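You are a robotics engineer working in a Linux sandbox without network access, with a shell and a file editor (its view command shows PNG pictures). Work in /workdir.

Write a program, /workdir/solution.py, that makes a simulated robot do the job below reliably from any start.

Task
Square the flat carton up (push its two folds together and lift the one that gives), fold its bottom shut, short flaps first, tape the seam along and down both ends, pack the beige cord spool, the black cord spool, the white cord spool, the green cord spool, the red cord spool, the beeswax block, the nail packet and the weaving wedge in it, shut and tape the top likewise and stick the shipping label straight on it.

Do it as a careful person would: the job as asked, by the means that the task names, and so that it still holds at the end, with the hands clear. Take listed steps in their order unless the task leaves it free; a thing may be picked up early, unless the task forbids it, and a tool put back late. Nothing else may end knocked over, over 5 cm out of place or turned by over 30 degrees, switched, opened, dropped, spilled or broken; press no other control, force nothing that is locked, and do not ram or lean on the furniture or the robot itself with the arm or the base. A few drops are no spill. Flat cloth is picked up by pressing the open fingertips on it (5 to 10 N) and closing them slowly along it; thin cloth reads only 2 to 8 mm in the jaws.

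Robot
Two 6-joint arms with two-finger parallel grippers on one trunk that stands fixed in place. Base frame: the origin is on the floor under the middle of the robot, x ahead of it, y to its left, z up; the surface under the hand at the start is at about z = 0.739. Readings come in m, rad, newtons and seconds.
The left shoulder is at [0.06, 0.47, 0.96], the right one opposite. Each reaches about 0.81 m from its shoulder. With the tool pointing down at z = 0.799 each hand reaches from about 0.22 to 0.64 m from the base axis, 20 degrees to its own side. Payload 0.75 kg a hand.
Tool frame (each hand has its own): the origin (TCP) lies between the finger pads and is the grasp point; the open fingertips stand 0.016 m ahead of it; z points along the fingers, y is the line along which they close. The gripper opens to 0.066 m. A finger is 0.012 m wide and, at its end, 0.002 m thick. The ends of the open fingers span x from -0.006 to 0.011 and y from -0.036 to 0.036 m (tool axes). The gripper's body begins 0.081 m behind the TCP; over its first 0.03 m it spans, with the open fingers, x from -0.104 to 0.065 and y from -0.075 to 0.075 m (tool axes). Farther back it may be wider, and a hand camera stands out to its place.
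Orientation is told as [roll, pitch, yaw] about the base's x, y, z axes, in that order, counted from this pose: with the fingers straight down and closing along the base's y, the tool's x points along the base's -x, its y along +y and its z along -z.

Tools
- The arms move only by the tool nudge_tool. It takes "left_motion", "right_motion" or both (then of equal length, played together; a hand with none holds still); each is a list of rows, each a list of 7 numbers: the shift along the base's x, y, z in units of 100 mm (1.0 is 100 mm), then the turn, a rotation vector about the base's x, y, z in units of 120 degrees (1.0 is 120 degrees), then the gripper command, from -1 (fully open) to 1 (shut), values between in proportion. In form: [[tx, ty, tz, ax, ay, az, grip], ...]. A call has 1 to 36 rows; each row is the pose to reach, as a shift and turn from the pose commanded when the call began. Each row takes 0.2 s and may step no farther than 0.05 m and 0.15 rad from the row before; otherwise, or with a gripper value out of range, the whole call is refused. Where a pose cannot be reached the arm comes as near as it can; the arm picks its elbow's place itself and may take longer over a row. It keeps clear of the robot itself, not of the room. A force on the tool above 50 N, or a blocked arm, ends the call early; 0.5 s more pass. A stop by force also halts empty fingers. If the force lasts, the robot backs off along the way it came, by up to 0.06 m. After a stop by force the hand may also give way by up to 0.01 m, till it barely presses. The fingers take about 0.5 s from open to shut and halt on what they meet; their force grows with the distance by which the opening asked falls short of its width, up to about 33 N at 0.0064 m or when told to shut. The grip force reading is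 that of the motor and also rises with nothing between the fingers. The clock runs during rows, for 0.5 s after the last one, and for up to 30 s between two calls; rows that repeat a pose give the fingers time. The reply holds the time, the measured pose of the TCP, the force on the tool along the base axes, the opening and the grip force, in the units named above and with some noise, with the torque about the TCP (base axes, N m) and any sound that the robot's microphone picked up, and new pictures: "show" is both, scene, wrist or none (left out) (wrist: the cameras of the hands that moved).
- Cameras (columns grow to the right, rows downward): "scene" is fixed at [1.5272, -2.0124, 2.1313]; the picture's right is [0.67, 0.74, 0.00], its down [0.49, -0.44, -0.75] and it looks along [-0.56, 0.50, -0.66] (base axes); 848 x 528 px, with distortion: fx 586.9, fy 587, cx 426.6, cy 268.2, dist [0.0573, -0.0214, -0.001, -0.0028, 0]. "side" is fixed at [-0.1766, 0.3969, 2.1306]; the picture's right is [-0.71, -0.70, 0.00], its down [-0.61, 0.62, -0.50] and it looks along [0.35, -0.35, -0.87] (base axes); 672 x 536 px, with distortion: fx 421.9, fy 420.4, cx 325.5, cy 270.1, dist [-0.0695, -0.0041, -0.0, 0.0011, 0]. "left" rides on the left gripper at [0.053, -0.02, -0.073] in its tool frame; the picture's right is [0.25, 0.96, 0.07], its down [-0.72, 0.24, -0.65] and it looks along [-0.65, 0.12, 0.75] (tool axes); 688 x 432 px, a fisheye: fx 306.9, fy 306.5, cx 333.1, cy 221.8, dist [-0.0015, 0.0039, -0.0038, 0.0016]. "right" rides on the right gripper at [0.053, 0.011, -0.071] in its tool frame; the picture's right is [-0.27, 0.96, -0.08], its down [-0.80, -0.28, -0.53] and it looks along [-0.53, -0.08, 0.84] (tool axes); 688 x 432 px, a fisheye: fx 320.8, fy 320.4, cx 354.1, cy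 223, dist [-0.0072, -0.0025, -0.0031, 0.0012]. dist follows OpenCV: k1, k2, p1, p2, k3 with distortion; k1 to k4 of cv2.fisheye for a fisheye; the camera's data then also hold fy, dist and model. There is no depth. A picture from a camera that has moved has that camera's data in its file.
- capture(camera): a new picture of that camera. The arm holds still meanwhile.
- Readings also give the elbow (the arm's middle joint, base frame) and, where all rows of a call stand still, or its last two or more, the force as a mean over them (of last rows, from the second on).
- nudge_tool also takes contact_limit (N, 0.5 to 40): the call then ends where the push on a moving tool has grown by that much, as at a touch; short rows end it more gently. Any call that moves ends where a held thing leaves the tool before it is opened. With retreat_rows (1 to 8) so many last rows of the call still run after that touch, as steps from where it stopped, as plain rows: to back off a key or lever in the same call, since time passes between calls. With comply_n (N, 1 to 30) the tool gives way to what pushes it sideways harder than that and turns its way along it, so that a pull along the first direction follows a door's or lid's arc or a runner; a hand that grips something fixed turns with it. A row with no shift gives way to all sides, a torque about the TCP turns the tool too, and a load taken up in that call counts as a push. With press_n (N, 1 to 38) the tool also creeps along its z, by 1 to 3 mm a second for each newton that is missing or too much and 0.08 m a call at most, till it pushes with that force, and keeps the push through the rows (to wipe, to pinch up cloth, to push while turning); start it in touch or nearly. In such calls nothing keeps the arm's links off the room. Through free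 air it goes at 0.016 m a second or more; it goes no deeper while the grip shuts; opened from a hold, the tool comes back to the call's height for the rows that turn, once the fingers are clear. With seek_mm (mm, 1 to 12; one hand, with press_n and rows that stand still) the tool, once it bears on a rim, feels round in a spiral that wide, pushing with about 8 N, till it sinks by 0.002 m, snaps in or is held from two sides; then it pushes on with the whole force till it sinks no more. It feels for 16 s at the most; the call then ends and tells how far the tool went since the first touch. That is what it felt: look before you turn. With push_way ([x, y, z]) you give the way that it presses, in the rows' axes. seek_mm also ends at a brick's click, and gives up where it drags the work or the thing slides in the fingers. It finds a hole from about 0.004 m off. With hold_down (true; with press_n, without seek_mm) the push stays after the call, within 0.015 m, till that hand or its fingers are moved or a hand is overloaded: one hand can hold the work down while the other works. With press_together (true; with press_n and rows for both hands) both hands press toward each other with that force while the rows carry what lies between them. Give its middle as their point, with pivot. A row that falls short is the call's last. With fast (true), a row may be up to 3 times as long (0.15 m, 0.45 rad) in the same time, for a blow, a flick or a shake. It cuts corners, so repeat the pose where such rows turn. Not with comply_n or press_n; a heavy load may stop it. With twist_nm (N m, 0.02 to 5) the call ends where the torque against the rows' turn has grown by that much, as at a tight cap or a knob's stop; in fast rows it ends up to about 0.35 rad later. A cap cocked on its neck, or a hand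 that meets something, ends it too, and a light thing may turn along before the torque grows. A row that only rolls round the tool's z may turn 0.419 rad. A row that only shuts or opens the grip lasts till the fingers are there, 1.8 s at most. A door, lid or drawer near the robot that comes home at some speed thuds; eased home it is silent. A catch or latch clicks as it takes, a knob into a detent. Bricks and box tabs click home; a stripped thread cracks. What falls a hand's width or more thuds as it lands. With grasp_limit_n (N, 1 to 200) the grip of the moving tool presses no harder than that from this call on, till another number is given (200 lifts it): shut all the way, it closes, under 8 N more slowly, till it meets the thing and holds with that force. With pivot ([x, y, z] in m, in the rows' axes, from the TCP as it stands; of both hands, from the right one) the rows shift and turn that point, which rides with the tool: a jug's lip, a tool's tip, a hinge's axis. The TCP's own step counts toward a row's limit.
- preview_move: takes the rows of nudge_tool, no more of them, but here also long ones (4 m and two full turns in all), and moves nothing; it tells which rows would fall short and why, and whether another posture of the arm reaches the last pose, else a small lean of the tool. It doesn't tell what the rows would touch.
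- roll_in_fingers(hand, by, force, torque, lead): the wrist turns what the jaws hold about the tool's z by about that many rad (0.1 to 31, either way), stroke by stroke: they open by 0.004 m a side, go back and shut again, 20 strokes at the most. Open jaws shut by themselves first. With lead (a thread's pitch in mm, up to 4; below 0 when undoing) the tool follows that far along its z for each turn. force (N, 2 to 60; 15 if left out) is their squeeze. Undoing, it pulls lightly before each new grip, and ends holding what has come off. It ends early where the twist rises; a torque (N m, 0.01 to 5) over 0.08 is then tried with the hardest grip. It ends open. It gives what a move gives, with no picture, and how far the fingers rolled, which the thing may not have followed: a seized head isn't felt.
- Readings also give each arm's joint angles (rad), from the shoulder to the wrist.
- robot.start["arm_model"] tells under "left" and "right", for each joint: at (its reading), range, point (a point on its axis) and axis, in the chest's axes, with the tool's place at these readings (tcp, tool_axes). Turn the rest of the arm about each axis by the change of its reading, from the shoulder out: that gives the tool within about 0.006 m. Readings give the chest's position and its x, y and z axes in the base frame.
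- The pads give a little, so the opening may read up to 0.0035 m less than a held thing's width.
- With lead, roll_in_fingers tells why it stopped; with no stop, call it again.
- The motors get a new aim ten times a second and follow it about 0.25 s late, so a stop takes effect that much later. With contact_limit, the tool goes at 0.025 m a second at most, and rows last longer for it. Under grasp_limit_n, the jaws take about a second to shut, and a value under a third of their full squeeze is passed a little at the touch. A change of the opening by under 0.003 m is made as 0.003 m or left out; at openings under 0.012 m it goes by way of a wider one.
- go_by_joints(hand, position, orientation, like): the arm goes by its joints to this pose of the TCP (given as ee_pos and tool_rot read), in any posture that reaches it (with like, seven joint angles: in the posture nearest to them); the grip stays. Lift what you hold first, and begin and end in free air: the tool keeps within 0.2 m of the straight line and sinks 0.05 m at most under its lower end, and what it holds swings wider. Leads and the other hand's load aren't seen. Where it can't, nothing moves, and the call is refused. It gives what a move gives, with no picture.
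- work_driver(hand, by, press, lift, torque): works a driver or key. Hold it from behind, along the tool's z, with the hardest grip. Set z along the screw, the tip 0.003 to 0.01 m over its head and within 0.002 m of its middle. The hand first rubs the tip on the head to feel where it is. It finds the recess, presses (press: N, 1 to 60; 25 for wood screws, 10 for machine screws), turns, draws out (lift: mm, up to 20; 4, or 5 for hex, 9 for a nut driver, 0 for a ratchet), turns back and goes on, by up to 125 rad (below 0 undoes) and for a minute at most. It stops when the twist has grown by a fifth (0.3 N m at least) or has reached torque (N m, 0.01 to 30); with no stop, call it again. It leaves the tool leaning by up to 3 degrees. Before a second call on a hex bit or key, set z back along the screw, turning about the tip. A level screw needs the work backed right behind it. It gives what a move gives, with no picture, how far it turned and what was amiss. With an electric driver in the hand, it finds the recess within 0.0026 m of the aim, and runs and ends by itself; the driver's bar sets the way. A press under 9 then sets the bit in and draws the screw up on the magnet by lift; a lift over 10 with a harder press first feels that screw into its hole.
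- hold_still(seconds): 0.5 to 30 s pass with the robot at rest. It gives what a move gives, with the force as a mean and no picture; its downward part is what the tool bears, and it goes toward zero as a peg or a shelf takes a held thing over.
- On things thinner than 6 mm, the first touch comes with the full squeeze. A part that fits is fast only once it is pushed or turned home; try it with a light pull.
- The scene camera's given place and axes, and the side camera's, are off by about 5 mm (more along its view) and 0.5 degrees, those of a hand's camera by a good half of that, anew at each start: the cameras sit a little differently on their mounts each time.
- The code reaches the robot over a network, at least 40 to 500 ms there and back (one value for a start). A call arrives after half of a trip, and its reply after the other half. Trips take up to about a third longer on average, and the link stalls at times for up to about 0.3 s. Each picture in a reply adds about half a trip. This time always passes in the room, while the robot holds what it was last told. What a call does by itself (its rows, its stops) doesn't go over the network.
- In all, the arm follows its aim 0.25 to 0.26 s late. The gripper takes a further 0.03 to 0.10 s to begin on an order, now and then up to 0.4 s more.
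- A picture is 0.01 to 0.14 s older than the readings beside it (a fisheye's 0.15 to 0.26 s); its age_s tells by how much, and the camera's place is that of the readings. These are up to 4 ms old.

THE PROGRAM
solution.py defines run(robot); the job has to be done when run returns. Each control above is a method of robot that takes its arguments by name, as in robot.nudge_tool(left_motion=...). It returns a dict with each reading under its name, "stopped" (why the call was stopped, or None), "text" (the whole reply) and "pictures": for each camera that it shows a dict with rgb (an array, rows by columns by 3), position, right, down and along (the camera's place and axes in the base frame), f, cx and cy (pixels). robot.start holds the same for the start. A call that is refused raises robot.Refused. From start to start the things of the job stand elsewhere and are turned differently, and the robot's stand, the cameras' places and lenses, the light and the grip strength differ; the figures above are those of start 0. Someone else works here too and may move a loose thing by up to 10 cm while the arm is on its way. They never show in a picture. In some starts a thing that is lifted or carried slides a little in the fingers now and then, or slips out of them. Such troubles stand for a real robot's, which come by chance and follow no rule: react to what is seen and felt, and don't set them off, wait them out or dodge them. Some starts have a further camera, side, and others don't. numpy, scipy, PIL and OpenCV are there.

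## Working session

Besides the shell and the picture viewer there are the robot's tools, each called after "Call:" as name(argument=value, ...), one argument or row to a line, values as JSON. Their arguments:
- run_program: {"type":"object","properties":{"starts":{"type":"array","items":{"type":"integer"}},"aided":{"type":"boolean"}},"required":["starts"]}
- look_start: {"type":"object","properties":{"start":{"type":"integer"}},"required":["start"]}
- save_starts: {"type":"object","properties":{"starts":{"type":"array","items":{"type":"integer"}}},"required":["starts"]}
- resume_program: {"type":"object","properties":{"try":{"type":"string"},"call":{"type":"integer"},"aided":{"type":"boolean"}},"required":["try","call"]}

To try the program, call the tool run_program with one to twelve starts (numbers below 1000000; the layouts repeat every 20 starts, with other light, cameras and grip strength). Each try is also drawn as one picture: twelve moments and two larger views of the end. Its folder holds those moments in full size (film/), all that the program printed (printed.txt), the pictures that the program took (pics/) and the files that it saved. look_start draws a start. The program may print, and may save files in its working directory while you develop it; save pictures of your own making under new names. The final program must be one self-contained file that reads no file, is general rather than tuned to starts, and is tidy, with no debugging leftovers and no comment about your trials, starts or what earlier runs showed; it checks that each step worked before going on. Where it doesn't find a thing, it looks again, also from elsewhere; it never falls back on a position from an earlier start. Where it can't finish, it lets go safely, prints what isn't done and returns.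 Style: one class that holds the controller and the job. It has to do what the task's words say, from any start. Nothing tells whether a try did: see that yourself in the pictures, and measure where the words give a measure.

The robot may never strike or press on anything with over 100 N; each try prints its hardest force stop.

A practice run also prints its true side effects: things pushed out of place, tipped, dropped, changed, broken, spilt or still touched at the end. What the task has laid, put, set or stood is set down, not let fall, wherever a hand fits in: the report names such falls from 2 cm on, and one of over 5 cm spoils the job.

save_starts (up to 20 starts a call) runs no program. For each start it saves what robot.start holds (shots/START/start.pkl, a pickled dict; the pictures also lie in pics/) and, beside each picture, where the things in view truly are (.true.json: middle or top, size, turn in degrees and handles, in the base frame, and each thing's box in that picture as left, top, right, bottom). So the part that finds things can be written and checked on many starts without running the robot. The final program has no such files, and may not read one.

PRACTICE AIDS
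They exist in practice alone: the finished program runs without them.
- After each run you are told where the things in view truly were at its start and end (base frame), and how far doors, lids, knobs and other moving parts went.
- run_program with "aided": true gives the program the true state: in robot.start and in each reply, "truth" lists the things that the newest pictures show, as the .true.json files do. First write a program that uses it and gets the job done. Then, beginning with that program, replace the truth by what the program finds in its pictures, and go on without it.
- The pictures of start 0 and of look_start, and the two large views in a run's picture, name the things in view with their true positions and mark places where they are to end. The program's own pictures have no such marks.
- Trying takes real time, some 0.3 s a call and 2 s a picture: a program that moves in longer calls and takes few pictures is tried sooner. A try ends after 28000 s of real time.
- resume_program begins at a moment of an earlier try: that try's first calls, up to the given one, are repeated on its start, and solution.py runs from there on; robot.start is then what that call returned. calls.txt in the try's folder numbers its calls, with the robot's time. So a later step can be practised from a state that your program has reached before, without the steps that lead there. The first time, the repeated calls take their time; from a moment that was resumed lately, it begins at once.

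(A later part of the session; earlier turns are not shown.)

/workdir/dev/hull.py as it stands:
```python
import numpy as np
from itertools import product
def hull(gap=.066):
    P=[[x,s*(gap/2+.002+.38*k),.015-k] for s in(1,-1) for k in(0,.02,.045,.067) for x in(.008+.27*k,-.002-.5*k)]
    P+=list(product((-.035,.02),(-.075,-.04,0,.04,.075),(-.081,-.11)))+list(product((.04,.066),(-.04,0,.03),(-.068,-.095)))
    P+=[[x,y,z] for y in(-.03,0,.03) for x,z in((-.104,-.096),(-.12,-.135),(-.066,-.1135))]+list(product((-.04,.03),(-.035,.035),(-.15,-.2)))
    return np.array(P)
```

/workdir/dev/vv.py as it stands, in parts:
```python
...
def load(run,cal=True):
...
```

```bash
cd /workdir && cat dev/src/20_vision.py dev/src/30_open.py dev/src/40_flaps.py
```

```text
    # ------------------------------------------------------------------ seeing

    def view(self, hand):
        """A picture of the hand's camera, with NaN where the fingers or the lens's rim hide the room."""
        self.reading = self.robot.hold_still(seconds=0.6)
        lens = dict(self.robot.capture(camera=hand)["pictures"][hand])
        q = self.joints(hand) - self.offset[hand]
        p, R = self.chain(hand, q)[:2]
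        eye, axes = (lens["position"] - p) @ R, R.T @ np.array([lens["right"], lens["down"], lens["along"]]).T
        colour = cv2.GaussianBlur(np.float32(lens.pop("rgb")), (0, 0), 0.7)
        rows, columns = colour.shape[:2]
        shown = cv2.circle(np.zeros((rows, columns), np.uint8), (int(lens["cx"]), int(lens["cy"])), int(0.48 * columns), 1, -1)
        for side in (1, -1):
            finger = (FINGER + self.reading[hand + "_finger_gap"] / 2 * Y) * [1, side, 1]
            edges = outlines(list(product(finger, finger)), 24).reshape(-1, 3)
            cv2.fillConvexPoly(shown, cv2.convexHull(np.int32(through_lens(lens, (np.r_[finger, edges] - eye) @ axes))), 0)
        colour[cv2.erode(shown, np.ones((13, 13))) == 0] = np.nan
        return View(hand, q, eye, axes, lens, colour)

    def look(self, hand, postures):
        views, self.gap[hand] = [], OPEN
        for q in postures:
            self.swing(hand, np.array(q, float), 1.2)
            views.append(self.view(hand))
        return views

    def camera(self, view):
        p, R = self.chain(view.hand, view.q + self.offset[view.hand])[:2]
        return p + R @ (view.eye + self.mount[view.hand][:3]), R @ exp_rot(self.mount[view.hand][3:]) @ view.axes

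    def project(self, view, points):
        eye, axes = self.camera(view)
        return through_lens(view.lens, (points - eye) @ axes)

    def from_above(self, views, area, height):
        """A level grid of points, and the colours against the table's that most of the views show there."""
        xs, ys = (np.arange(low - 0.08, high + 0.08, GRID) for low, high in area)
        points = np.stack(np.meshgrid(xs, ys, [self.table + height], indexing="ij"), -1)[:, :, 0]
        colours = np.ma.masked_invalid([np.log(sample(view.colour, self.project(view, points)) + 8) for view in views])
        colours -= np.ma.median(colours[:, 40:-40:4, 40:-40:4].reshape(len(views), -1, 3), 1)[:, None, None]
        return points[40:-40, 40:-40], np.float32(np.ma.median(colours, 0).filled(0) @ HUES)

    def spot(self, views, kind, area, count=1):
        """The places in an area that look most like a kind of thing."""
        points, picture = self.from_above(views, area, LOOKS[kind].height)
        azimuths = [0] if kind == "spool" else range(-90, 90, 5)
        matches = np.nan_to_num([cv2.matchTemplate(picture, look, cv2.TM_CCOEFF_NORMED, mask=mask)
                                 for look, mask in (template(kind, azimuth) for azimuth in azimuths)], posinf=0, neginf=0)
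        things = []
        for _ in range(count):
            turn, row, column = np.unravel_index(matches.argmax(), matches.shape)
            things.append(Thing(kind, points[row, column] - LOOKS[kind].height * Z, azimuths[turn], matches[turn, row, column]))
            matches[:, norm(points - points[row, column]) < 0.04] = 0
        return things

    def edges(self, image, pixels, reach):
        """Which points of the outlines lie on their silhouette, its normals there, and how far out the picture falls off."""
        inside = np.zeros(image.shape, np.float32)
        for outline in np.int32(16 * pixels):
            cv2.fillPoly(inside, [outline], 1, shift=4)
        normals = unit((np.roll(pixels, 1, 1) - np.roll(pixels, -1, 1))[..., ::-1] * [1, -1] + 1e-9)
        facing = sample(inside, pixels - 2 * normals) - sample(inside, pixels + 2 * normals) + 0 * sample(image, pixels)
        used = np.abs(facing) > 0.8
        normals = normals[used] * np.sign(facing[used])[:, None]
        if not used.any():
            return used, normals, np.zeros(0)
        steps = np.linspace(-reach, reach, 41)
        inner, outer = (sample(image, pixels[used][:, None] + normals[:, None] * (steps + side * max(1, reach / 15))[:, None])
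                        for side in (-1, 1))
        fall = np.nan_to_num(inner - outer) * (1 - 0.3 * (steps / reach) ** 2)
        return used, normals, np.where(fall.max(1) > 0.04, steps[fall.argmax(1)], np.inf)

    def fit(self, views, feature, shape, guess, spread, reach):
        """The numbers with which shape's silhouette matches the views, and the share of the silhouette that matches."""
        guess, spread = np.array(guess, float), np.array(spread, float)
        images = [np.float32(feature(view.colour)) for view in views]
        x = np.zeros(len(guess))
        for window in np.r_[np.geomspace(reach, 4, int(3 * np.log(reach)) - 1), 4]:
            drawn = []
            for change in np.r_[1e-3 * np.eye(len(x)), [0 * x]]:
                points = shape(guess + spread * (x + change))
                drawn.append([self.project(view, points) for view in views])
            slopes, misses = [], []
            for image, pixels in zip(images, np.swapaxes(drawn, 0, 1)):
                used, normals, miss = self.edges(image, pixels[-1], window)
                slopes.append(((pixels[:-1, used] - pixels[-1, used]) * normals).sum(-1).T / 1e-3)
                misses.append(miss)
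            slopes, misses = np.concatenate(slopes), np.minimum(np.concatenate(misses), 1e6)
            step = 0 * x
            for scale in (1, 0.5, 0.3):
                weighted = slopes.T / (1 + ((misses - slopes @ step) / (scale * window)) ** 2) / (4 + 0.5 * window) ** 2
                step = np.linalg.solve(weighted @ slopes + np.eye(len(x)), weighted @ misses - x)
            x += step
        shape(guess + spread * x)
        return guess + spread * x, np.sum(np.abs(misses) < 3) / (len(misses) + 10)

    def lying_carton(self, x, y, z, yaw, opening):
        """The carton on its front wall, whose middle is at x and y, opened by an angle."""
        R = rot(Z, yaw) @ np.array([Y, Z, X]).T
        faces = carton_faces(180 - opening, [0] * 4, [0] * 4) + HALF_SHORT * heading(180 - opening) + [0, BOARD, WALL / 2]
        return faces @ R.T + [x, y, z]

    def calibrate(self, views):
        """Find the flat carton, and with it the table's height and what the joints and cameras are off by."""
        def shape(x):
            for hand, errors in zip(HANDS, x[4:].reshape(2, 12)):
                self.offset[hand], self.mount[hand] = errors[:6], errors[6:]
            return self.lying_carton(*x[:4], 2)

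        spread = np.r_[0.1, 0.1, 0.01, 20, np.tile(np.repeat([0.025, 0.06, 0.004, 0.005], 3), 2)]
        found, match = self.fit(views, warmth, shape, np.r_[0.44, 0.1, 0.739, 0, np.zeros(24)], spread, 80)
        self.table = found[2]
        return found[:4], match

    def find_tools(self, views):
        """The label and the gun's handle, with the feeder and the roll of tape that belong to them."""
        label, handle = (self.spot(views, kind, TOOL_AREA)[0] for kind in ("label", "handle"))
        return [label, handle, label._replace(kind="feeder", foot=label.foot + 0.026 * heading(label.azimuth)),
                handle._replace(kind="roll", foot=handle.foot + rot(Z, handle.azimuth) @ [0.127, 0.023, 0])]

    def find_goods(self, views, kinds):
        return [thing for kind in set(kinds) for thing in self.spot(views, kind, GOODS_AREA, kinds.count(kind))]

    def survey(self):
        views = {}
        for hand in HANDS:
            self.hop(hand, self.aim[hand])
        self.swing("left", np.array(PARK))
        for hand, further in (("right", TOOL_LOOKS), ("left", GOODS_LOOKS)):
            views[hand] = self.look(hand, CARTON_LOOKS), self.look(hand, further)
            self.swing(hand, np.array(PARK))
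        self.flat, match = self.calibrate(views["left"][0] + views["right"][0]); log('cal', self.flat, match)
        self.aim = {h: self.aim[h] + self.offset[h] for h in HANDS}
        self.things = self.find_tools(views["right"][1]) + self.find_goods(views["left"][1], [name.split()[-1] for name in SLOTS])

    # ------------------------------------------------------------------ squaring the carton up

    def on_folds(self, left, right, yaw, tilts, force=0.0):
        """Both hands' shut fingertips on two points, leaning outward and pushing toward each other."""
        push = force * unit(right - left)
        return (Step(left, pointing(yaw - 90, 90 - tilts[0], 90), gap=0, push=push),
                Step(right, pointing(yaw + 90, 90 - tilts[1], 90), gap=0, push=-push))

    def beside_folds(self, flat, out=0.0, up=0.0):
        """The hands at the two folds of the flat carton, `out` from them."""
        middle, v = flat[:3] + up * Z, heading(flat[3] + 90)
        return self.on_folds(middle + (0.122 + out) * v + 0.003 * Z, middle - (0.292 + out) * v + 0.003 * Z, flat[3], (26, 28))

    def make_room(self):
        """Slide the flat carton under two fingertips to where the hands have most room at its folds."""
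        def room(flat):
            points = [hand_points(step) for step in self.beside_folds(flat, 0.01)]
            points += [self.lying_carton(*pose, 2).reshape(-1, 3) for pose in np.linspace(flat, self.flat, 3)[:2]]
            return min(clearance(np.concatenate(points), self.things), 0.006) - np.abs(flat - wish) @ [0.04, 0.02, 0, 1e-4]

        def on_top(flat, up, force=0.0):
            return [step._replace(push=-force * Z) for step in self.beside_folds(flat, -0.09, up)]

        wish = np.array([0.4, 0.085, self.table, 0])
        goal = max((np.array([x, y, self.table, share * self.flat[3]]) for x in np.arange(0.37, 0.44, 0.015)
                    for y in np.arange(0.04, 0.13, 0.015) for share in (0, 0.5, 1)), key=room); log('room', goal, room(goal))
        down = [on_top(self.flat, 0.1), on_top(self.flat, 0.02)]
        slide = [on_top(flat, 0.006, 6) for flat in (self.flat, goal)] + [on_top(goal, 0.02)]
        self.ready_both(down + slide)
        self.both(down, speed=0.12)
        self.both(slide, speed=0.03); self.dbg()
        self.both([on_top(goal, 0.15)], speed=0.15)
        self.flat = goal

    def find_flat(self):
        views = [view for hand in HANDS for view in self.look(hand, CARTON_LOOKS[5:6])]
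        self.flat, match = self.fit(views, warmth, lambda x: self.lying_carton(*x, 2), self.flat, [0.1, 0.1, 0, 20], 60); log('flat', self.flat, match)

    def open_up(self, higher=0.0):
        """Push the folds together, lift the right one, and bend the walls past square so that they stay."""
        flat, end = self.flat, np.array([*TUBE_PLACE, self.table])
        start = flat[:3] - 0.292 * heading(flat[3] + 90)

        def opened(angle, force, out=0.0):
            share = np.interp(angle, [14, 70], [0, 1])
            yaw, under = (1 - share) * flat[3], start + share * (end - start)
            wall, v = 2 * HALF_SHORT * heading(angle), heading(yaw + 90)
            return self.on_folds(under + (0.244 + wall[0] + out) * v + (0.003 + lift["left"]) * Z,
                                 under - out * v + (0.0027 + wall[1] + lift["right"] + higher) * Z, yaw,
                                 (np.interp(angle, [60, 90], [26, 41]), np.interp(angle, [30, 90], [28, 18])), force)

        def overbent(angle):
            left = end + 0.003 * Z + 0.002 * Y + 0.242 * rot(X, angle - 90) @ Y
            return self.on_folds(left, end + 0.1727 * Z, 0, (np.interp(angle, [90, 120], [42, 60]), np.interp(angle, [90, 130], [18, 45])), 1)

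        down = [self.beside_folds(flat, 0.01, up) for up in (0.1, 0.015)]
        self.ready_both(down)
        self.both(down, speed=0.12)
        self.both([[step._replace(push=-3 * Z) for step in self.beside_folds(flat, 0.01, -0.003)]], speed=0.02, hold=1); self.dbg()
        lift = {h: self.miss(h)[2] - 0.001 for h in HANDS}
        self.both([opened(2, 0, 0.008)]); self.dbg()
        self.settle("right"); self.dbg()
        self.both([opened(2, force) for force in (0, 5, 9)], speed=0.02, hold=1); self.dbg()
        self.both([opened(2, 21)], hold=1); self.dbg()
        shut = self.span()
        self.both([opened(*state) for state in ((6, 21), (10, 20), (14, 15), (20, 12), (30, 7))], speed=0.025); self.dbg(); log('span', shut, self.span())
        if not 0.007 < shut - self.span() < 0.03:
            self.both([opened(2, 7), opened(2, 0, 0.01)])
            raise Trouble("the carton did not open")
        self.both([opened(angle, 140 / angle) for angle in range(40, 91, 10)], speed=0.04); self.dbg()
        self.both([overbent(angle) for angle in (100, 110, 120, 130, 137)], speed=0.04); self.dbg()
        self.robot.hold_still(seconds=20)
        self.both([overbent(angle) for angle in range(130, 89, -10)], speed=0.04); self.dbg()

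    def span(self):
        left, right = (self.here(h).point + self.miss(h) for h in HANDS)
        return norm(left - right)

    def stand_up(self):
        """Change over from the folds to the end walls, one hand after the other, and stand the tube bottom up."""
        corner = np.array([*TUBE_PLACE, self.table])
        middle = corner + (HALF_LONG + 0.002) * Y

        def at_fold(tilt, gap, out=0.0, up=0.0):
            return Step(corner + (0.1727 + up) * Z - out * Y, pointing(90, 90 - tilt, 90), TIP + gap / 2 * Y, gap)

        def held(centre, roll, yaw, force=7.0, out=0.0):
            return self.clamp(centre + rot(Z, yaw) @ rot(Y, roll) @ (0.035 * Z), 90 + yaw, 90 - roll, force, out, 90)

        box = Box(np.array([*FOLDING_PLACE[0], self.table + WALL + FLAP]), FOLDING_PLACE[1])
        yaw, goal = box.azimuth - 90, box.point(up=-WALL / 2 - 0.001)
        self.move(right=[at_fold(15, gap) for gap in np.linspace(0, OPEN, 5)] + [at_fold(tilt, OPEN) for tilt in (30, 45, 60)]
                  + [at_fold(75, OPEN, 0, 0.004), at_fold(96, OPEN, 0.012, 0.004), at_fold(90, OPEN, 0.01, -0.015),
                     at_fold(84, 0, 0.01, -0.05)], speed=0.04); self.dbg()
        self.move(left=[self.here("left", [0, 0.02, 0.003]), self.here("left", [0, 0.03, 0.12]),
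                        held(middle + 0.088 * Z, 0, 0, 0, 0.015)[0]._replace(gap=0)], speed=0.08)
        self.grip("left", 0.05)
        self.both([held(middle + 0.088 * Z, 0, 0, force) for force in (0, 7)], speed=0.03, hold=2); self.dbg()
        self.both([held(middle + 0.12 * Z, 5, 0), held(middle + 0.17 * Z, 30, 0.2 * yaw), held(goal + 0.045 * Z, 60, 0.7 * yaw),
                   held(goal + 0.015 * Z, 90, yaw), held(goal, 90, yaw)], spin=0.35); self.dbg()
        self.both([held(goal, 90, yaw, 0, out) for out in (0, 0.03)] + [held(goal + 0.15 * Z, 90, yaw, 0, 0.06)], speed=0.08); self.dbg()
        return box

    # ------------------------------------------------------------------ folding the flaps

    def fold_flaps(self, box):
        """Fold both short flaps together, hold them under the left hand, and press the long flaps over them."""
        s, n = box.s, box.n

        def plug(point):
            return Step(point, rot(s, 8) @ rot(n, -20) @ tool_axes(-Z, -s), fingertip(-1), OPEN)

        def backstop(point):
            return Step(point, rot(n, 33) @ tool_axes(-Z, s), fingertip(1), OPEN)

        def near(angle, force=0.0, up=0.0, back=0.0):
            R = pointing(box.azimuth - 55, np.interp(angle, [0, 45, 90], [8, 20, 32]))
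            return Step(box.on_flap(-n, angle, FLAP) - 0.075 * s + up * Z, R, np.array([0.0125, 0, back - 0.007]), 0, -force * Z)

        def far(angle, force=0.0, up=0.0):
            R = pointing(box.azimuth - 120, np.interp(angle, [0, 45, 90], [28, 24, 32]))
            return Step(box.on_flap(n, angle, FLAP) + 0.035 * s + up * Z, R, np.array([0.0135, 0, -0.01]), 0,
                        -force * (Z + 0.3 * (angle < 45) * n))

        angles = range(0, 101, 10)
        left = [plug(box.on_flap(s, 0, 0.15, 0.044)), plug(box.on_flap(s, 0, 0.07, 0.024))]
        left += [plug(box.on_flap(s, angle, 0.07)) for angle in angles] + [plug(box.point(0.016, 0.005, -0.032))]
        right = [backstop(box.on_flap(-s, 0, 0.15, 0.05)), backstop(box.on_flap(-s, 0, 0.06, 0.024))]
        right += [backstop(box.on_flap(-s, angle, np.interp(angle, [30, 90], [0.06, 0.052]))) for angle in angles]
        leave = [plug(box.point(*place)) for place in ((0.024, 0.008, -0.005), (0.032, 0.012, 0.055), (0.07, 0.03, 0.125))]
        self.ready("left", left + leave)
        self.ready("right", right)
        self.move(left=left[1], right=right[1], speed=0.1)
        self.move(left=left[2:], right=right[2:], speed=0.04); self.dbg()
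        self.move(right=[backstop(box.point(-0.1, 0, 0.025)), backstop(box.point(-0.14, 0, 0.13))], speed=0.1)

        first = [near(0, up=0.04), near(0, up=0.008)] + [near(angle, 4) for angle in (0, 10, 20, 30, 42)]
        rest = [near(angle, 4) for angle in (50, 60, 70, 80, 86)] + [near(86, 8)]
        release = [near(angle) for angle in (80, 65, 55)] + [near(55, 0, 0.01, 0.04), near(55, 0, 0.06, 0.08)]
        self.ready("right", first + rest + release)
        self.move(right=first[1:], speed=0.025); self.dbg()
        self.move(left=leave, speed=0.06); self.dbg()
        self.move(right=rest, speed=0.04); self.dbg()
        self.robot.hold_still(seconds=5)

        first = [far(0, up=0.04), far(0, up=0.008)] + [far(angle, 4) for angle in range(0, 51, 10)]
        rest = [far(angle, 5) for angle in (60, 70, 80, 86)]
        back = [far(angle) for angle in (80, 70, 60, 52)] + [far(48, up=0.06)]
        self.ready("left", first + rest + back)
        self.move(left=first[1:], speed=0.04); self.dbg()
        self.move(right=release, speed=0.04); self.dbg()
        self.move(left=rest, speed=0.04); self.dbg()
        self.robot.hold_still(seconds=10); self.dbg()
        self.move(left=back, speed=0.04); self.dbg()
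```

```bash
cd /workdir && cat dev/src/50_turn.py dev/src/60_tape.py dev/src/70_pack.py; cat dev/base3.py dev/mk3.sh dev/sim.py; cat /tmp/t.py
```

```text
    # ------------------------------------------------------------------ turning the carton

    def shove_box(self, box, place, azimuth):
        """Cage two opposite corners between the open fingers and slide the carton to a place."""
        def corner(hand, box, out=0.0, up=0.0):
            sign, toward = SIDE[hand], box.azimuth - 55
            point = box.point(sign * (HALF_LONG - 0.0233), sign * (HALF_SHORT - 0.0153), up - 0.035)
            return Step(point + sign * out * heading(toward), pointing(toward + 90 + 90 * sign, 30), gap=OPEN)

        goal = np.array([*place, box.rim[2]])
        boxes = [Box(box.rim + k * (goal - box.rim), box.azimuth + k * (azimuth - box.azimuth)) for k in np.linspace(0, 1, 7)]
        ways = {h: [corner(h, box, 0.065, 0.13), corner(h, box, 0.06)] + [corner(h, b) for b in boxes]
                + [corner(h, boxes[-1], 0.05), corner(h, boxes[-1], 0.05, 0.13)] for h in HANDS}
        for hand in HANDS:
            self.ready(hand, ways[hand])
        for part, speed in ((slice(1, 2), 0.15), (slice(2, -1), 0.05), (slice(-1, None), 0.15)):
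            self.move(**{h: ways[h][part] for h in HANDS}, speed=speed)

    def clamp(self, centre, azimuth, roll, force, out=0.0, right_roll=-90):
        """Both end walls pressed: the left hand's two fingertips turn the carton about the right hand's shut tip."""
        s = heading(azimuth)
        reach = (HALF_LONG + BOARD + out) * s
        return (Step(centre + reach, pointing(azimuth + 180, 8, roll), gap=0.05, push=-force * s),
                Step(centre - reach, pointing(18 + 0.8 * azimuth, 8, right_roll), gap=0, push=force * s))

    def turn_over(self, box, place, azimuth):
        low, high = box.point(up=-0.085), box.point(up=-0.005)
        goal = np.array([*place, self.table + 0.087])
        before = [self.clamp(high + 0.1 * Z, box.azimuth, 90, 0, 0.04), self.clamp(low, box.azimuth, 90, 0, 0.025)]
        press = [self.clamp(low, box.azimuth, 90, force) for force in (0, 7)]
        turn = [self.clamp(high, box.azimuth, roll, 7) for roll in (80, 40, 0, -40, -80)]
        turn += [self.clamp(goal + up * Z, azimuth, -90, 7) for up in (0.03, 0)]
        after = [self.clamp(goal + up * Z, azimuth, -90, 0, out) for up, out in ((0, 0), (0, 0.03), (0.2, 0.04))]
        self.ready_both(before + press + turn + after)
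        self.both(before[1:], speed=0.12)
        self.both(press, speed=0.025, hold=2)
        self.both(turn, spin=0.4)
        self.both(after, speed=0.08)

    # ------------------------------------------------------------------ taping

    def gun_steps(self, grasp, azimuth):
        """The hand's way down to the lying gun, and the gun's way over its nose onto its edge and upright into the air."""
        def turned(yaw, pitch, roll):
            return rot(Z, yaw) @ rot(Y, pitch) @ rot(X, roll) @ pointing(0, 90, 180)

        nose = grasp + turned(azimuth, 0, 0) @ GUN_NOSE
        down = [Step(grasp + up * Z, turned(azimuth, 0, 6 + 30 * up), 0 * Z, 0.05) for up in (0.18, 0.05, 0)]
        rise = [Step(nose, turned(azimuth, pitch, roll), GUN_NOSE) for pitch, roll in ((0, 6), (6, 25), (20, 55))]
        rise.append(Step(nose + 0.05 * Z, turned(-28, 45, 64), GUN_NOSE))
        return down, rise + [Step(np.array([0.5, -0.38, self.table + 0.15]), turned(-35, 90, 90), GUN_NOSE)]

    def take_gun(self, grasp, azimuth, then):
        down, rise = self.gun_steps(grasp, azimuth)
        self.ready("right", down + rise + then)
        self.move(right=down[1], speed=0.15)
        self.move(right=down[2])
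        self.grip("right", 0, hold=5); self.cap('right')
        self.load["right"] = GUN_LOAD
        self.move(right=rise, speed=0.08, spin=0.35)

    def return_gun(self, grasp, azimuth):
        down, rise = self.gun_steps(grasp, azimuth)
        self.move(right=rise[::-1], speed=0.08, spin=0.35)
        self.load["right"] = (0.0, 0 * Z)
        self.grip("right", 0.05)
        self.move(right=down[::-1], speed=0.12)

    def seam_hold(self, box, up, force):
        return Step(box.point(0.045, 0, BOARD + up), pointing(box.azimuth + 180, 50), gap=OPEN, push=-force * Z)

    def roller(self, box, along, up, lean, forward=0.0, down=0.0):
        return Step(box.point(along, 0, BOARD + up), pointing(box.azimuth - 90, 0, -lean), ROLLER, 0, forward * box.s - down * Z)

    def heard(self, sound):
        return self.reading["text"].partition("heard:")[2].partition("\n")[0].count(sound)

    def tape(self, box, grasp, azimuth):
        def roller(*place, **push):
            return self.roller(box, *place, **push)

        def side(up, force=0.0, forward=0.0, across=0.06):
            return Step(box.point(0.03, across, BOARD + up), pointing(box.azimuth + 90, 45), gap=OPEN, push=forward * box.s - force * Z)

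        wall, top = HALF_LONG + BOARD + ROLLER_RADIUS, ROLLER_RADIUS
        hold = [self.seam_hold(box, up, force) for up, force in ((0.1, 0), (0.04, 2), (0, 14))]
        change = [self.seam_hold(box, 0.03, 0), side(0.03), side(0, 16)]
        approach = [roller(-wall - 0.03, 0.05, 10), roller(-wall - 0.02, -0.045, 0)]
        first_wall = [roller(-wall, -0.045, 0, 8), roller(-wall, -0.004, 3, 8, -2), roller(-wall, top, 8, 2.5, -1)]
        first_part = [roller(-0.124, top + 0.002, 10), roller(-0.124, top, 10, 0, 7), roller(-0.05, top, 10, 1, 7)]
        second_part = [roller(0.04, top, 20, 1, 7), roller(0.12, top, 50, 1, 7)]
        corner = [roller(wall + 0.006, top, 56), roller(wall + 0.006, -0.012, 56)]
        last_wall = [roller(wall, -0.012, 56, -11), roller(wall, -0.042, 56, -11, 1)]
        self.ready("left", hold + change)
        self.move(left=hold[1:]); self.dbg()
        self.take_gun(grasp, azimuth, approach + first_wall + first_part + second_part + corner + last_wall); self.cap('right'); self.gun()
        self.move(right=approach[0], speed=0.1); self.cap('left')
        self.move(right=approach[1]); self.gun()
        self.move(right=first_wall + first_part, speed=0.025); self.dbg()
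        self.move(left=change, speed=0.08)
        self.move(right=second_part + corner, speed=0.035); self.dbg()
        self.move(right=last_wall, left=side(0, 16, 5), speed=0.02, hold=2); self.dbg()
        for lean in range(46, 20, -5):
            self.move(right=roller(wall, -0.042, lean, -10), spin=0.2)
            if self.heard("snap"):
                break
        self.move(right=[roller(wall + 0.004, -0.042, 45), roller(wall + 0.03, -0.03, 45), roller(wall + 0.03, 0.06, 25)],
                  left=side(0, 8), speed=0.08); self.dbg()
        self.move(right=roller(0, 0.1, 10), left=[side(0.02), side(0.1, across=0.15)], speed=0.12); self.gun()
        self.move(right=approach[0], speed=0.12)
        self.return_gun(grasp, azimuth)

    # ------------------------------------------------------------------ packing

    def clearance(self, points, goods):
        """The least distance from any of the points to any of the goods."""
        least = 1.0
        for good in goods:
            local = np.abs((points - good.foot) @ rot(Z, good.azimuth))
            if "spool" in good.name:
                local[:, :2] = np.c_[norm(local[:, :2]), 0 * local[:, 0]]
            least = min(least, norm(np.maximum(local - [good.length / 2, good.width / 2, good.height], 0)).min())
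        return least

    def grasp_steps(self, good, others, height, lean):
        """The way to a good that leaves the hand most room, leaning about as it will in the carton."""
        point, gap = good.foot + height * Z, min(OPEN, good.width + 0.02)
        outward = unit((point - self.shoulder["left"]) * [1, 1, 0])
        fingers = [[x, side * (gap / 2 + 0.003 + 0.38 * back), 0.015 - back]
                   for side in (1, -1) for back in (0, 0.02, 0.04) for x in (0.01 + 0.3 * back, -0.005 - 0.5 * back)]
        choices = []
        for turn, reach, share in product(range(0, 360, 15 if "spool" in good.name else 180), range(0, 33, 8), (0.8, 0.4, 0)):
            R = rot(np.cross(outward, Z), reach) @ rot(Z, good.azimuth + turn) @ rot(Y, share * lean) @ DOWN
            steps = [Step(point + up * Z, R, PAD, gap) for up in (0.1, 0.04, 0)]
            angles = [self.solve("left", step.point - R @ PAD, R, 1) for step in steps]
            if all(q is not None and q[4] > 0.3 and q[2] > 0.75 and abs(q[5]) < 2.8 for q in angles):
                room = self.clearance(point + (np.r_[fingers, CAMERA_CORNERS] - PAD) @ R.T, others)
                choices.append((min(room, 0.012) - 0.0004 * reach + 0.0003 * share * abs(lean) - 0.001 * abs(angles[0][5]), steps))
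        if not choices:
            raise Trouble(f"the {good.name} is out of reach")
        return max(choices, key=lambda choice: choice[0])[1]

    def slot(self, box, name, height, share=1.0):
        """The hand over a good's place, leaning so that its body stays midway between the flaps."""
        along, across, _, lean = SLOTS[name]
        R = rot(box.s, -590 * across * share / np.cos(np.radians(0.8 * lean))) @ rot(box.n, lean * share) @ tool_axes(-Z, box.n)
        return Step(box.point(along * share, across * share, height - box.rim[2]), R, PAD)

    def pack(self, good, others, box, floor):
        height = good.height - 0.017 if "spool" in good.name else max(0.01, good.height - 0.013)
        grasp = self.grasp_steps(good, others, height, SLOTS[good.name][3])
        bottom = floor + height + 4 * abs(SLOTS[good.name][1]) * good.width
        above = self.slot(box, good.name, box.rim[2] + FLAP + 0.06, 0.6)
        down = [self.slot(box, good.name, bottom + up) for up in (0.1, 0.02, 0)]
        between = above._replace(point=box.point(0.17, 0.03, FLAP + 0.07))
        self.ready("left", grasp)
        self.move(left=grasp[1], speed=0.1)
        self.move(left=grasp[2])
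        self.grip("left", 0, hold=6, grasp_limit_n=20 if "spool" in good.name else 12)
        self.move(left=grasp[0]._replace(gap=None), speed=0.08)
        self.ready("left", [between, above] + down)
        self.move(left=[above, down[0]], speed=0.12)
        self.move(left=down[1], speed=0.06)
        self.move(left=down[2]._replace(push=-2 * Z), speed=0.03, hold=1)
        self.say("left")
        self.grip("left", min(OPEN, good.width + 0.008))
        self.move(left=[down[0], above, between], speed=0.12)


import pickle, os, time, sys, copy
np.set_printoptions(precision=3,suppress=True,linewidth=200)
LOG=open('log.txt','w',buffering=1)
def log(*a): print(*a,file=LOG)
STATE={}; PICS=[]
class Link:
    def __init__(s,r,b): s.r=r; s.b=b; s.start=r.start; s.Refused=getattr(r,'Refused',Trouble)
    def __getattr__(s,name):
        def f(**k):
            b=s.b; o=getattr(s.r,name)(**k); b.n+=1
            if 'truth' in o: b.T={t['name'].replace('flat carton ',''):t for t in o['truth'] or []}
            if name=='capture':
                c=k['camera']; PICS.append((c,{k:v for k,v in b.reading.items() if k!='pictures'},o))
            else:
                b.reading=o
                for l in o['text'].split('\n'):
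                    if l and not l.startswith(('left_','right_','time','chest','left joints allow','right joints allow','stops so far')): log('   TEXT #%d:'%b.n,l)
            b.keep(); return o
        return f
class B(CartonPacker):
    def __init__(s,robot):
        s.n=0; s.dry=getattr(robot,'dry',0) is True; s.st=int(os.getcwd().split('start')[-1].split('_')[0])
        S=robot.start
        if 'arm_model' not in S:
            S['arm_model']=pickle.load(open(f'/workdir/shots/{s.st%20}/start.pkl','rb'))['arm_model']
        if 'left_joint angles' not in S: S.update({k:v for k,v in pickle.load(open(f'/workdir/shots/{s.st%20}/start.pkl','rb')).items() if k not in S})
        s.T={t['name'].replace('flat carton ',''):t for t in S.get('truth') or []}
        super().__init__(Link(robot,s))
    def calib(s):
        C=pickle.load(open('/workdir/dev/calib.pkl','rb'))[s.st]; s.offset={h:C[h][:6] for h in HANDS}; s.F=C['F']; s.table=s.F[0][2]
        s.aim={h:s.joints(h) for h in HANDS}
    def keep(s): STATE[s.n]=copy.deepcopy({k:v for k,v in s.__dict__.items() if k not in('robot','reading','dry','views')}|{'reading':{k:v for k,v in s.reading.items() if k!='pictures'}})
    def resume(s,run,n):
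        d=pickle.load(open(f'/workdir/runs/{run}/state.pkl','rb'))[n]
        if 'off' in d:
            d['offset']=d.pop('off'); d['load']={h:(d['w'][h],d['com']) for h in HANDS}; d['table']=d['F'][0][2]
        s.__dict__.update(d)
    def say(s,*hs):
        for h in hs:
            p,R=s.pose(h); log('#%d'%s.n,h[0],'t%.0f'%s.reading['time'],p+R@s.at[h],'e',(s.miss(h)*1000).round().astype(int),np.degrees(log_rot(R@s.here(h).R.T)).round(1),'F',np.round(s.reading[h+'_wrist_force']).astype(int),'gap%.0f'%(s.reading[h+'_finger_gap']*1000),'q',s.joints(h).round(1))
    def mv(s,**k): s.move(**k); s.say(*[h for h in HANDS if h in k]); s.truth()
    def cap(s,*cs):
        for c in cs:
            if not s.dry: s.robot.capture(camera=c)
    def truth(s):
        T=s.T; c=T.get('flat carton',{}); i=T.get('inside',{})
        log('   TRUTH',c.get('tilt'),i.get('top'),i.get('yaw'),' '.join('%s=%.0f'%(n[0]+n.split()[1][0].upper(),t['now']) for n,t in T.items() if 'now' in t and abs(t['now'])>.5))
        for k,t in T.items():
            if 'tape' in k and 'gun' not in k: log('   ',t)
    def gun(s):
        g=s.T.get('red tape gun')
        if g:
            p,R=s.pose('right'); log('   GUN',g['centre'],g['yaw'],g['tilt'],'in tool c',R.T@(g['centre']-p),'h',*[R.T@(np.array(h)-p) for h in g.get('handles',[])])
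def run(robot):
    b=B(robot)
    try: exp(b); log('END',b.n)
    except Exception as e:
        import traceback; log('FAIL #%d'%b.n,[(f.name,f.lineno) for f in traceback.extract_tb(e.__traceback__)][1:],repr(e)[:300])
    finally:
        if not b.dry:
            pickle.dump(STATE,open('state.pkl','wb')); pickle.dump((PICS,[]),open('log.pkl','wb'))
            for i,(c,_,o) in enumerate(PICS): cv2.imwrite('c%02d_%s.png'%(i,c),o['pictures'][c]['rgb'][...,::-1])
def _dbg(s):
    T=s.T; i=T.get('inside',{}); I=lambda v:(v*1000).round().astype(int)
    log('#%d L%d'%(s.n,sys._getframe(1).f_lineno),'l',I(s.miss('left')),'r',I(s.miss('right')),T.get('flat carton',{}).get('tilt'),i.get('top'),i.get('yaw'),' '.join(sorted('%s=%.0f'%(n[0]+n.split()[1][0].upper(),t['now']) for n,t in T.items() if 'now' in t and abs(t['now'])>.5 and abs(t['now']-90)>.6)))
B.dbg=_dbg
cd /workdir; cat dev/src/[0-8]*.py dev/base3.py dev/$1.py > solution.py; python3 dev/dry3.py $2
# kinematic dry run against the true obstacles of all layouts: from sim import *; b=make(st); ...; report()
import sys; sys.path.insert(0,'/workdir/dev')
import off
from off import *
O=pickle.load(open('/workdir/dev/obs.pkl','rb')); off.log=lambda *a:0; W={}
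ALL=[Thing(*t)._replace(match=st) for st in O for t in O[st][1]]
class S(CartonPacker):
    def command(b,h,q):
        p,R=b.chain(h,q)[:2]; P=hand_points(Step(p,R,0*Z,b.gap[h])); f=sys._getframe()
        while f.f_code.co_name in('command','play','move','both','swing','ready','ready_both','look','grip','settle'): f=f.f_back
        D=[('table',P[48:,2].min()-b.table,''),('platform',np.maximum(P[:,0]-.2,P[:,2]-.833).min(),'')]
        if P[:,2].min()<b.table+.09 and b.check: P=P[P[:,2]<b.table+.09]; D+=[(t.kind,clearance(P,[t._replace(foot=np.r_[t.foot[:2],b.table])]),t.match) for t in b.obs if norm(P-t.foot).min()<.13]
        for n,d,st in D:
            k=(f.f_code.co_name,f.f_lineno-f.f_code.co_firstlineno,h[0],n)
            if d<b.margin and d<W.get(k,(1,))[0]: W[k]=(d,st)
        return super().command(h,q)
    def dbg(b,*a): pass
    gun=cap=say=dbg
    def view(b,h): return None
def make(st,all=False):
    class R:
        start=off._R.start
        def nudge_tool(s,**k):
            o=dict(b.reading); o['text']=''; o['stopped']=None
            for h in HANDS: o[h+'_joint angles']=np.insert(b.aim[h],2,0)
            b.t+=.7+.2*len(k.get('left_motion',k.get('right_motion',[])))+k.get('seconds',0)
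            return o
        hold_still=go_by_joints=nudge_tool
    b=S(R()); b.flat=O[st][0]; b.table=b.flat[2]; b.things=[Thing(*t)._replace(match=st) for t in O[st][1]]; b.obs=ALL if all else b.things; b.margin=.008; b.t=0; b.check=True
    b.aim={h:np.array(PARK,float) for h in HANDS}; return b
def report():
    for k,v in W.items(): print(*k,'%d'%(v[0]*1000),'st',v[1],end=' | ')
    print(); W.clear()
import sys; sys.path.insert(0,'/workdir/dev')
from sim import *
for st in range(13):
    b=make(st); f=b.flat; b.margin=.004
    try: b.make_room(); [b.look(h,CARTON_LOOKS[5:6]) for h in HANDS]; b.open_up(); b.stand_up()
    except Trouble as e: print(e)
    print(st,f[[0,1,3]],b.flat[[0,1,3]],end=' '); report()
```

View /workdir/start0/pics/000_side.png

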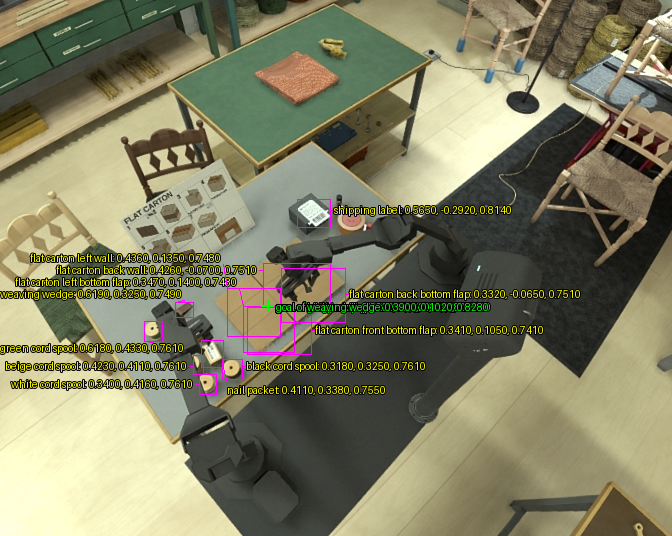

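```bash
cd /workdir && time python3 /tmp/t.py; cat dev/off.py dev/dry3.py dev/l.sh dev/fm.sh dev/vv.py dev/pm.py dev/g2.py
```

```text
0 [ 0.435  0.1   -3.   ] [ 0.4    0.085 -0.   ] stand_up 22 r label 1 st 0 | stand_up 22 r feeder 1 st 0 | 
1 [0.407 0.149 7.   ] [0.4   0.085 0.   ] 
2 [0.433 0.137 5.   ] [0.4   0.085 0.   ] stand_up 20 r label 2 st 2 | stand_up 22 r label 0 st 2 | 
3 [ 0.458  0.104 -7.   ] [ 0.4    0.055 -0.   ] open_up 31 l spool 0 st 3 | 
4 [  0.46    0.073 -18.   ] [ 0.4   0.07 -0.  ] 
5 [ 0.446  0.099 -3.   ] [ 0.4    0.085 -0.   ] stand_up 22 r feeder 1 st 5 | stand_up 22 r label 1 st 5 | 
6 [ 0.43  0.1  -8.  ] [ 0.37   0.085 -0.   ] stand_up 13 r label -3 st 6 | stand_up 19 r label -2 st 6 | stand_up 20 r label -2 st 6 | stand_up 20 r feeder 1 st 6 | stand_up 22 r feeder 1 st 6 | stand_up 22 r label 1 st 6 | 
7 [ 0.447  0.066 -6.   ] [ 0.4    0.085 -0.   ] 
8 [ 0.463  0.072 -4.   ] [ 0.4   0.07 -0.  ] open_up 31 l spool 3 st 8 | 
9 [0.423 0.137 5.   ] [0.4   0.085 0.   ] stand_up 20 r label 1 st 9 | stand_up 22 r label -2 st 9 | stand_up 22 r feeder 1 st 9 | 
10 [0.421 0.127 1.   ] [0.4   0.085 0.   ] stand_up 20 r label 1 st 10 | stand_up 20 r feeder 0 st 10 | stand_up 22 r label -2 st 10 | stand_up 22 r feeder -2 st 10 | 
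11 [0.445 0.098 1.   ] [0.4   0.085 0.   ] stand_up 22 r label 1 st 11 | stand_up 22 r feeder 1 st 11 | 
12 [ 0.425  0.087 -1.   ] [ 0.4    0.085 -0.   ] stand_up 22 r label 1 st 12 | stand_up 22 r feeder 1 st 12 | 
# offline helper: from off import *
import sys,os,pickle,glob
os.makedirs('/tmp/dry_start0',exist_ok=True); os.chdir('/tmp/dry_start0')
exec(''.join(open(f).read() for f in sorted(glob.glob('/workdir/dev/src/[0-8]*.py'))))
np.set_printoptions(precision=3,suppress=True,linewidth=200)
class _R: start=pickle.load(open('/workdir/shots/0/start.pkl','rb'))
b=CartonPacker(_R()); b.table=.739
import sys,os,pickle
st=sys.argv[1] if len(sys.argv)>1 else '0'
os.makedirs(f'/tmp/dry_start{st}',exist_ok=True); os.chdir(f'/tmp/dry_start{st}')
G={}; exec(compile(open('/workdir/solution.py').read(),'solution.py','exec'),G); np=G['np']; BB=[]
class R:
    dry=True; start=pickle.load(open(f'/workdir/shots/{st}/start.pkl','rb'))
    def o(s,**k):
        b=BB[0]; o=dict(s.start); o['text']=''; o['stopped']=None; o.pop('truth',0)
        for h in('left','right'):
            o[h+'_joint angles']=np.insert(b.aim[h]-b.offset[h],2,0)
            if h+'_motion' in k:
                r=np.r_[np.zeros((1,7)),k[h+'_motion']]; Rs=[G['exp_rot'](x[3:6]*np.radians(120)) for x in r]
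                assert np.linalg.norm(np.diff(r[:,:3],axis=0),axis=1).max()<.5 and max(np.linalg.norm(G['log_rot'](a@c.T)) for a,c in zip(Rs,Rs[1:]))<.15,'row too long'
        return o
    nudge_tool=go_by_joints=hold_still=o
sys.path.insert(0,'/workdir/dev'); from hull import hull
cmd=G['CartonPacker'].command; WARN={}
def command(b,h,q):
    p,R,P,_=b.chain(h,q); W=np.r_[p+hull(b.gap[h])@R.T,P[3:4]-[0,0,.03]]; t=getattr(b,'table',.739)
    for name,d in (('table',W[8:,2]-t),('platform',np.maximum(W[:,0]-.2,W[:,2]-.833)),('leaflet',np.maximum(.68-W[:,0],np.abs(W[:,1]-.12)-.3)),
                   ('feeder',np.maximum(np.maximum(.43-W[:,0],W[:,1]+np.interp(W[:,0],[.45,.55],[.24,.17])),W[:,2]-t-.078)),('goods',np.maximum(np.maximum(np.interp(W[:,0],[.45,.6],[.245,.16])-W[:,1],.23-W[:,0]),W[:,2]-t-.047))):
        if d.min()<.012: k=(b.n+1,h,name); WARN[k]=min(WARN.get(k,1),d.min())
    return cmd(b,h,q)
G['CartonPacker'].command=command
e=G['exp']
def exp(b): BB.append(b); e(b)
G['exp']=exp; G['run'](R()); print('dry',open('log.txt').read().split('\n')[-2])
print(' '.join('#%d%s:%s%d'%(k[0],k[1][0],k[2],v*1000) for k,v in WARN.items()))
# usage: l.sh [nlines] [cols] [start]
cd /workdir; rm -f /tmp/m.png; n=$(ls -d runs/*|sort|tail -1|cut -d_ -f1); D=$(ls -d ${n}_start${3:-*})
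for d in $D; do echo $d; cut -c1-${W:-200} $d/log.txt | grep -v '^  cap' | uniq | tail -${1:-60}; done
python3 - ${2:-3} $D <<'P'
import sys,glob,cv2,numpy as np,pickle
I=[]
for d in sys.argv[2:]:
  for i,(c,o,r) in enumerate(pickle.load(open(d+'/log.pkl','rb'))[0]):
    p=r['pictures'][c]; im=p['rgb'][...,::-1]
    if c in('side','scene'):
        e=np.array([.4,0,.88])-p['position']; z=e@p['along']; x,y=p['cx']+p['f']*(e@p['right'])/z,p['cy']+p['f']*(e@p['down'])/z; w=p['f']*.36/z
        im=im[max(0,int(y-w*.75)):int(y+w*.75),max(0,int(x-w)):int(x+w)]
    im=cv2.resize(im,(400,300),interpolation=cv2.INTER_CUBIC)
    cv2.putText(im,'%s %d'%(d.split('_')[-1],i),(3,13),0,.45,(0,255,255),1); I.append(im)
if not I: I=[np.zeros((8,8,3),np.uint8)]
n=min(int(sys.argv[1]),len(I))
while len(I)%n: I.append(I[0]*0)
cv2.imwrite('/tmp/m.png',np.vstack([np.hstack(I[i:i+n]) for i in range(0,len(I),n)]))
P
# zoomed film of last run: fm.sh [start]
cd /workdir; n=$(ls -d runs/*|sort|tail -1|cut -d_ -f1); python3 - $(ls -d ${n}_start${1:-*}|head -1) <<'P'
import sys,glob,cv2,numpy as np,pickle
d=sys.argv[1]; st=int(d.split('start')[1]); p=pickle.load(open(f'shots/{st%20}/start.pkl','rb'))['pictures']['scene']
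try: p=pickle.load(open(d+'/scene.pkl','rb'))
except Exception: pass
e=np.array([.4,0,.88])-p['position']; z=e@p['along']; x,y=p['cx']+p['f']*(e@p['right'])/z,p['cy']+p['f']*(e@p['down'])/z; w=p['f']*.42/z; I=[]
for f in sorted(glob.glob(d+'/film/[01]*.png'))[:12]:
    im=cv2.imread(f); k=im.shape[1]/p['rgb'].shape[1]; im=cv2.resize(im[max(0,int(k*(y-w*.75))):int(k*(y+w*.75)),max(0,int(k*(x-w))):int(k*(x+w))],(320,240),interpolation=cv2.INTER_CUBIC); cv2.putText(im,f.split('_')[-1][:-4],(3,13),0,.45,(0,255,255),1); I.append(im)
while len(I)%4: I.append(I[0]*0)
cv2.imwrite('/tmp/m.png',np.vstack([np.hstack(I[i:i+4]) for i in range(0,len(I),4)]))
P
# offline views: from vv import *; b,V,T=load('063_start0')
import sys,time,json; sys.path.insert(0,'/workdir/dev')
import os; os.path.exists("/tmp/m.png") and os.remove("/tmp/m.png")
from off import *
def load(run,cal=True):
    st=int(run.split('start')[1]); L=pickle.load(open(f'/workdir/runs/{run}/log.pkl','rb'))[0]
    class R: start=pickle.load(open(f'/workdir/shots/{st%20}/start.pkl','rb'))
    b=CartonPacker(R()); b.st=st; V=[]; T={}; b.TT=[]
    for c,o,r in L:
        b.reading=o; b.robot.hold_still=lambda seconds:o; b.robot.capture=lambda camera:r; V.append(b.view(c) if c in HANDS else None); t={t['name']:t for t in r.get('truth') or []}; T.update(t); b.TT.append(t)
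    b.rgb=[r['pictures'][c]['rgb'] for c,o,r in L]
    if cal:
        if run<'064': C=pickle.load(open('/workdir/dev/calib2.pkl','rb'))[st]
        else: S=pickle.load(open(f'/workdir/runs/{run}/state.pkl','rb')); C=S[max(S)]
        b.offset,b.mount,b.table=C['offset'],C['mount'],C['table']
    return b,V,T
def show(b,V,idx,P=None,cols=4,sc=.5,crop=None):
    I=[]
    for i in idx:
        im=b.rgb[i][...,::-1].copy(); im[np.isnan(V[i].colour[...,0]),0]|=96
        if crop is not None:
            c=b.project(V[i],np.array(crop[0])); M=np.array([[sc,0,crop[1]/2-sc*c[0]],[0,sc,crop[1]/2-sc*c[1]]]); im=cv2.warpAffine(im,M,(crop[1],crop[1]),flags=cv2.INTER_CUBIC)
        else: M=np.array([[sc,0,0],[0,sc,0]]); im=cv2.resize(im,None,fx=sc,fy=sc,interpolation=cv2.INTER_AREA)
        if P is not None:
            for u,v in (b.project(V[i],P).reshape(-1,2)*sc+M[:,2]).round().astype(int):
                if 0<=u<im.shape[1] and 0<=v<im.shape[0]: im[v,u]=(0,255,0)
        cv2.putText(im,'%d:%d'%(b.st,i),(3,13),0,.45,(0,255,255),1); I.append(im)
    if cols: tile(I,cols)
    return I
def tile(I,cols):
    I=list(I)
    while len(I)%cols: I.append(I[0]*0)
    cv2.imwrite('/tmp/m.png',np.vstack([np.hstack(I[i:i+cols]) for i in range(0,len(I),cols)]))
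STARTS=[0,1,2,3,4,6,7,8,11,12]
# pm.py cols scale run:idx,idx ...  montage of captured pictures
import sys,cv2,glob,numpy as np
I=[]; n=int(sys.argv[1]); sc=float(sys.argv[2])
for a in sys.argv[3:]:
    r,k=a.split(':')
    for d in sorted(glob.glob('/workdir/runs/'+r)):
        for i in eval('np.r_[%s]'%k.replace('-',':')):
            im=cv2.resize(cv2.imread(glob.glob(d+'/c%02d_*'%i)[0]),(int(688*sc),int(432*sc)),interpolation=cv2.INTER_AREA); cv2.putText(im,'%s:%d'%(d.split('start')[1],i),(3,13),0,.45,(0,255,255),1); I.append(im)
while len(I)%n: I.append(I[0]*0)
cv2.imwrite('/tmp/m.png',np.vstack([np.hstack(I[i:i+n]) for i in range(0,len(I),n)]))
def tbox(b,h,dry):
    b.cap('scene')
    if b.dry: return Box(np.array([*dry[:2],b.table+h]),dry[2])
    i=b.T['inside']; b.truth(); return Box(np.array([*i['top'][:2],b.table+h]),(i['yaw']-60)%180+60)
def tgoods(b):
    import json,glob; T={}
    for f in glob.glob(f'/workdir/shots/{b.st}/pics/*.true.json'):
        for t in json.load(open(f))['things']: T[t['name']]=t
    return [Good(n,np.array([*T[n]['centre'][:2],b.table]),T[n]['yaw'],*T[n]['size']) for n in SLOTS]
def inbox(b):
    if 'inside' not in b.T: return
    i=b.T['inside']; box=Box(np.array([*i['top'][:2],b.table]),(i['yaw']-60)%180+60)
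    log('  ',i['top'][:2],i['yaw'],*['%s(%d,%d,%d;%d)'%(n[:3],*(np.array([box.s,box.n,Z])@(b.T[n]['centre']-box.rim)*1000),b.T[n]['tilt']) for n in SLOTS if n in b.T and b.T[n]['centre'][1]<.2])
real	0m5.743s
user	0m5.832s
sys	0m0.072s
```

```bash
cd /workdir && cat dev/design2.py; python3 -c "
import pickle,numpy as np
np.set_printoptions(precision=3,suppress=True)
O=pickle.load(open('dev/obs.pkl','rb'))
for st in O:
    print(st,O[st][0],[(t[0],np.round(t[1][:2],2).tolist(),round(t[2])) for t in O[st][1] if t[0] in('label','handle')])
"
```

```text
import sys; sys.path.insert(0,'/workdir/dev')
from off import *
from hull import hull
H=hull(); rng=np.random.default_rng(0); EYE=np.array([.053,0,-.072])
def design(h,pts,N,dmax):
    C=[]
    for _ in range(30000):
        q=np.round(rng.uniform([-.7,-.6,.7,-1.3,.4,-2.6],[1.3,.8,2.4,1.3,1.8,2.6]),1); p,R=b.chain(h,q)[:2]; W=p+H@R.T
        if W[:,2].min()<.91 or W[:,0].max()>.62: continue
        r=pts-p-R@EYE; d=norm(r); e=unit(r)@R; a=np.degrees(np.arctan2(-e[:,0],e[:,2])); sd=np.degrees(np.arcsin(np.abs(e[:,1])))
        vis=(a>6)&((sd<38)&(a<25)|(sd<14)&(a<58))&(d<dmax)&(unit(r)[:,2]<-.6)
        if vis.mean()>.15: u=unit(r); C.append((q,vis[:,None,None]*(np.eye(3)-u[:,:,None]*u[:,None])/(d**2+.2**2)[:,None,None],vis))
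    I=np.tile(np.eye(3)*.05,(len(pts),1,1)); n=0
    for i in range(N):
        c=min(C,key=lambda c:np.trace(np.linalg.inv(I+c[1]),axis1=1,axis2=2).mean()); I=I+c[1]; n=n+c[2]*1; p,R=b.chain(h,c[0])[:2]
        print(tuple(map(float,c[0])),p+R@EYE,c[2].mean().round(2),n.min(),n.mean().round(1))
design('left',np.array([(x,y,.77) for x in np.linspace(.27,.69,7) for y in np.linspace(.2,.54,6) if (x>.45 or y>.26) and np.hypot(x-.06,y-.47)<.67]),7,.52)
design('right',np.array([(x,y,.81) for x in np.linspace(.45,.74,5) for y in(-.21,-.28,-.35)]+[(x,y,.78) for x in (.27,.35,.43,.5) for y in(-.36,-.42,-.48)]),5,.42)
0 [ 0.435  0.1    0.739 -3.   ] [('label', [0.56, -0.29], -3), ('handle', [0.32, -0.43], 7)]
1 [0.407 0.149 0.738 7.   ] [('label', [0.71, -0.26], 24), ('handle', [0.37, -0.39], 8)]
2 [0.433 0.137 0.738 5.   ] [('label', [0.62, -0.23], 5), ('handle', [0.4, -0.4], 15)]
3 [ 0.458  0.104  0.742 -7.   ] [('label', [0.64, -0.28], -11), ('handle', [0.42, -0.36], -37)]
4 [  0.46    0.073   0.731 -18.   ] [('label', [0.68, -0.28], -22), ('handle', [0.36, -0.45], -11)]
5 [ 0.446  0.099  0.736 -3.   ] [('label', [0.58, -0.29], -3)]
6 [ 0.43   0.1    0.743 -8.   ] [('label', [0.48, -0.3], -11), ('handle', [0.41, -0.42], -28)]
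7 [ 0.447  0.066  0.743 -6.   ] [('label', [0.56, -0.33], -6), ('handle', [0.31, -0.46], 4)]
8 [ 0.463  0.072  0.743 -4.   ] [('label', [0.58, -0.32], -4), ('handle', [0.34, -0.45], 6)]
9 [0.423 0.137 0.737 5.   ] [('label', [0.6, -0.24], 5)]
10 [0.421 0.127 0.739 1.   ] [('label', [0.58, -0.26], 1)]
11 [0.445 0.098 0.737 1.   ] [('label', [0.6, -0.28], 1), ('handle', [0.37, -0.44], 11)]
12 [ 0.425  0.087  0.73  -1.   ] [('label', [0.57, -0.3], -1), ('handle', [0.33, -0.45], 9)]
13 [ 0.462  0.072  0.738 -5.   ] [('label', [0.58, -0.32], -5)]
14 [ 0.453  0.077  0.743 -4.   ] [('label', [0.57, -0.32], -4)]
15 [0.424 0.138 0.737 4.   ] [('label', [0.6, -0.24], 4)]
16 [0.428 0.13  0.741 1.   ] [('label', [0.58, -0.25], 1)]
17 [0.448 0.102 0.73  2.   ] [('label', [0.61, -0.28], 2)]
18 [ 0.432  0.081  0.731 -2.   ] [('label', [0.57, -0.31], -2)]
19 [ 0.426  0.099  0.741 -2.   ] [('label', [0.56, -0.29], -2)]
```

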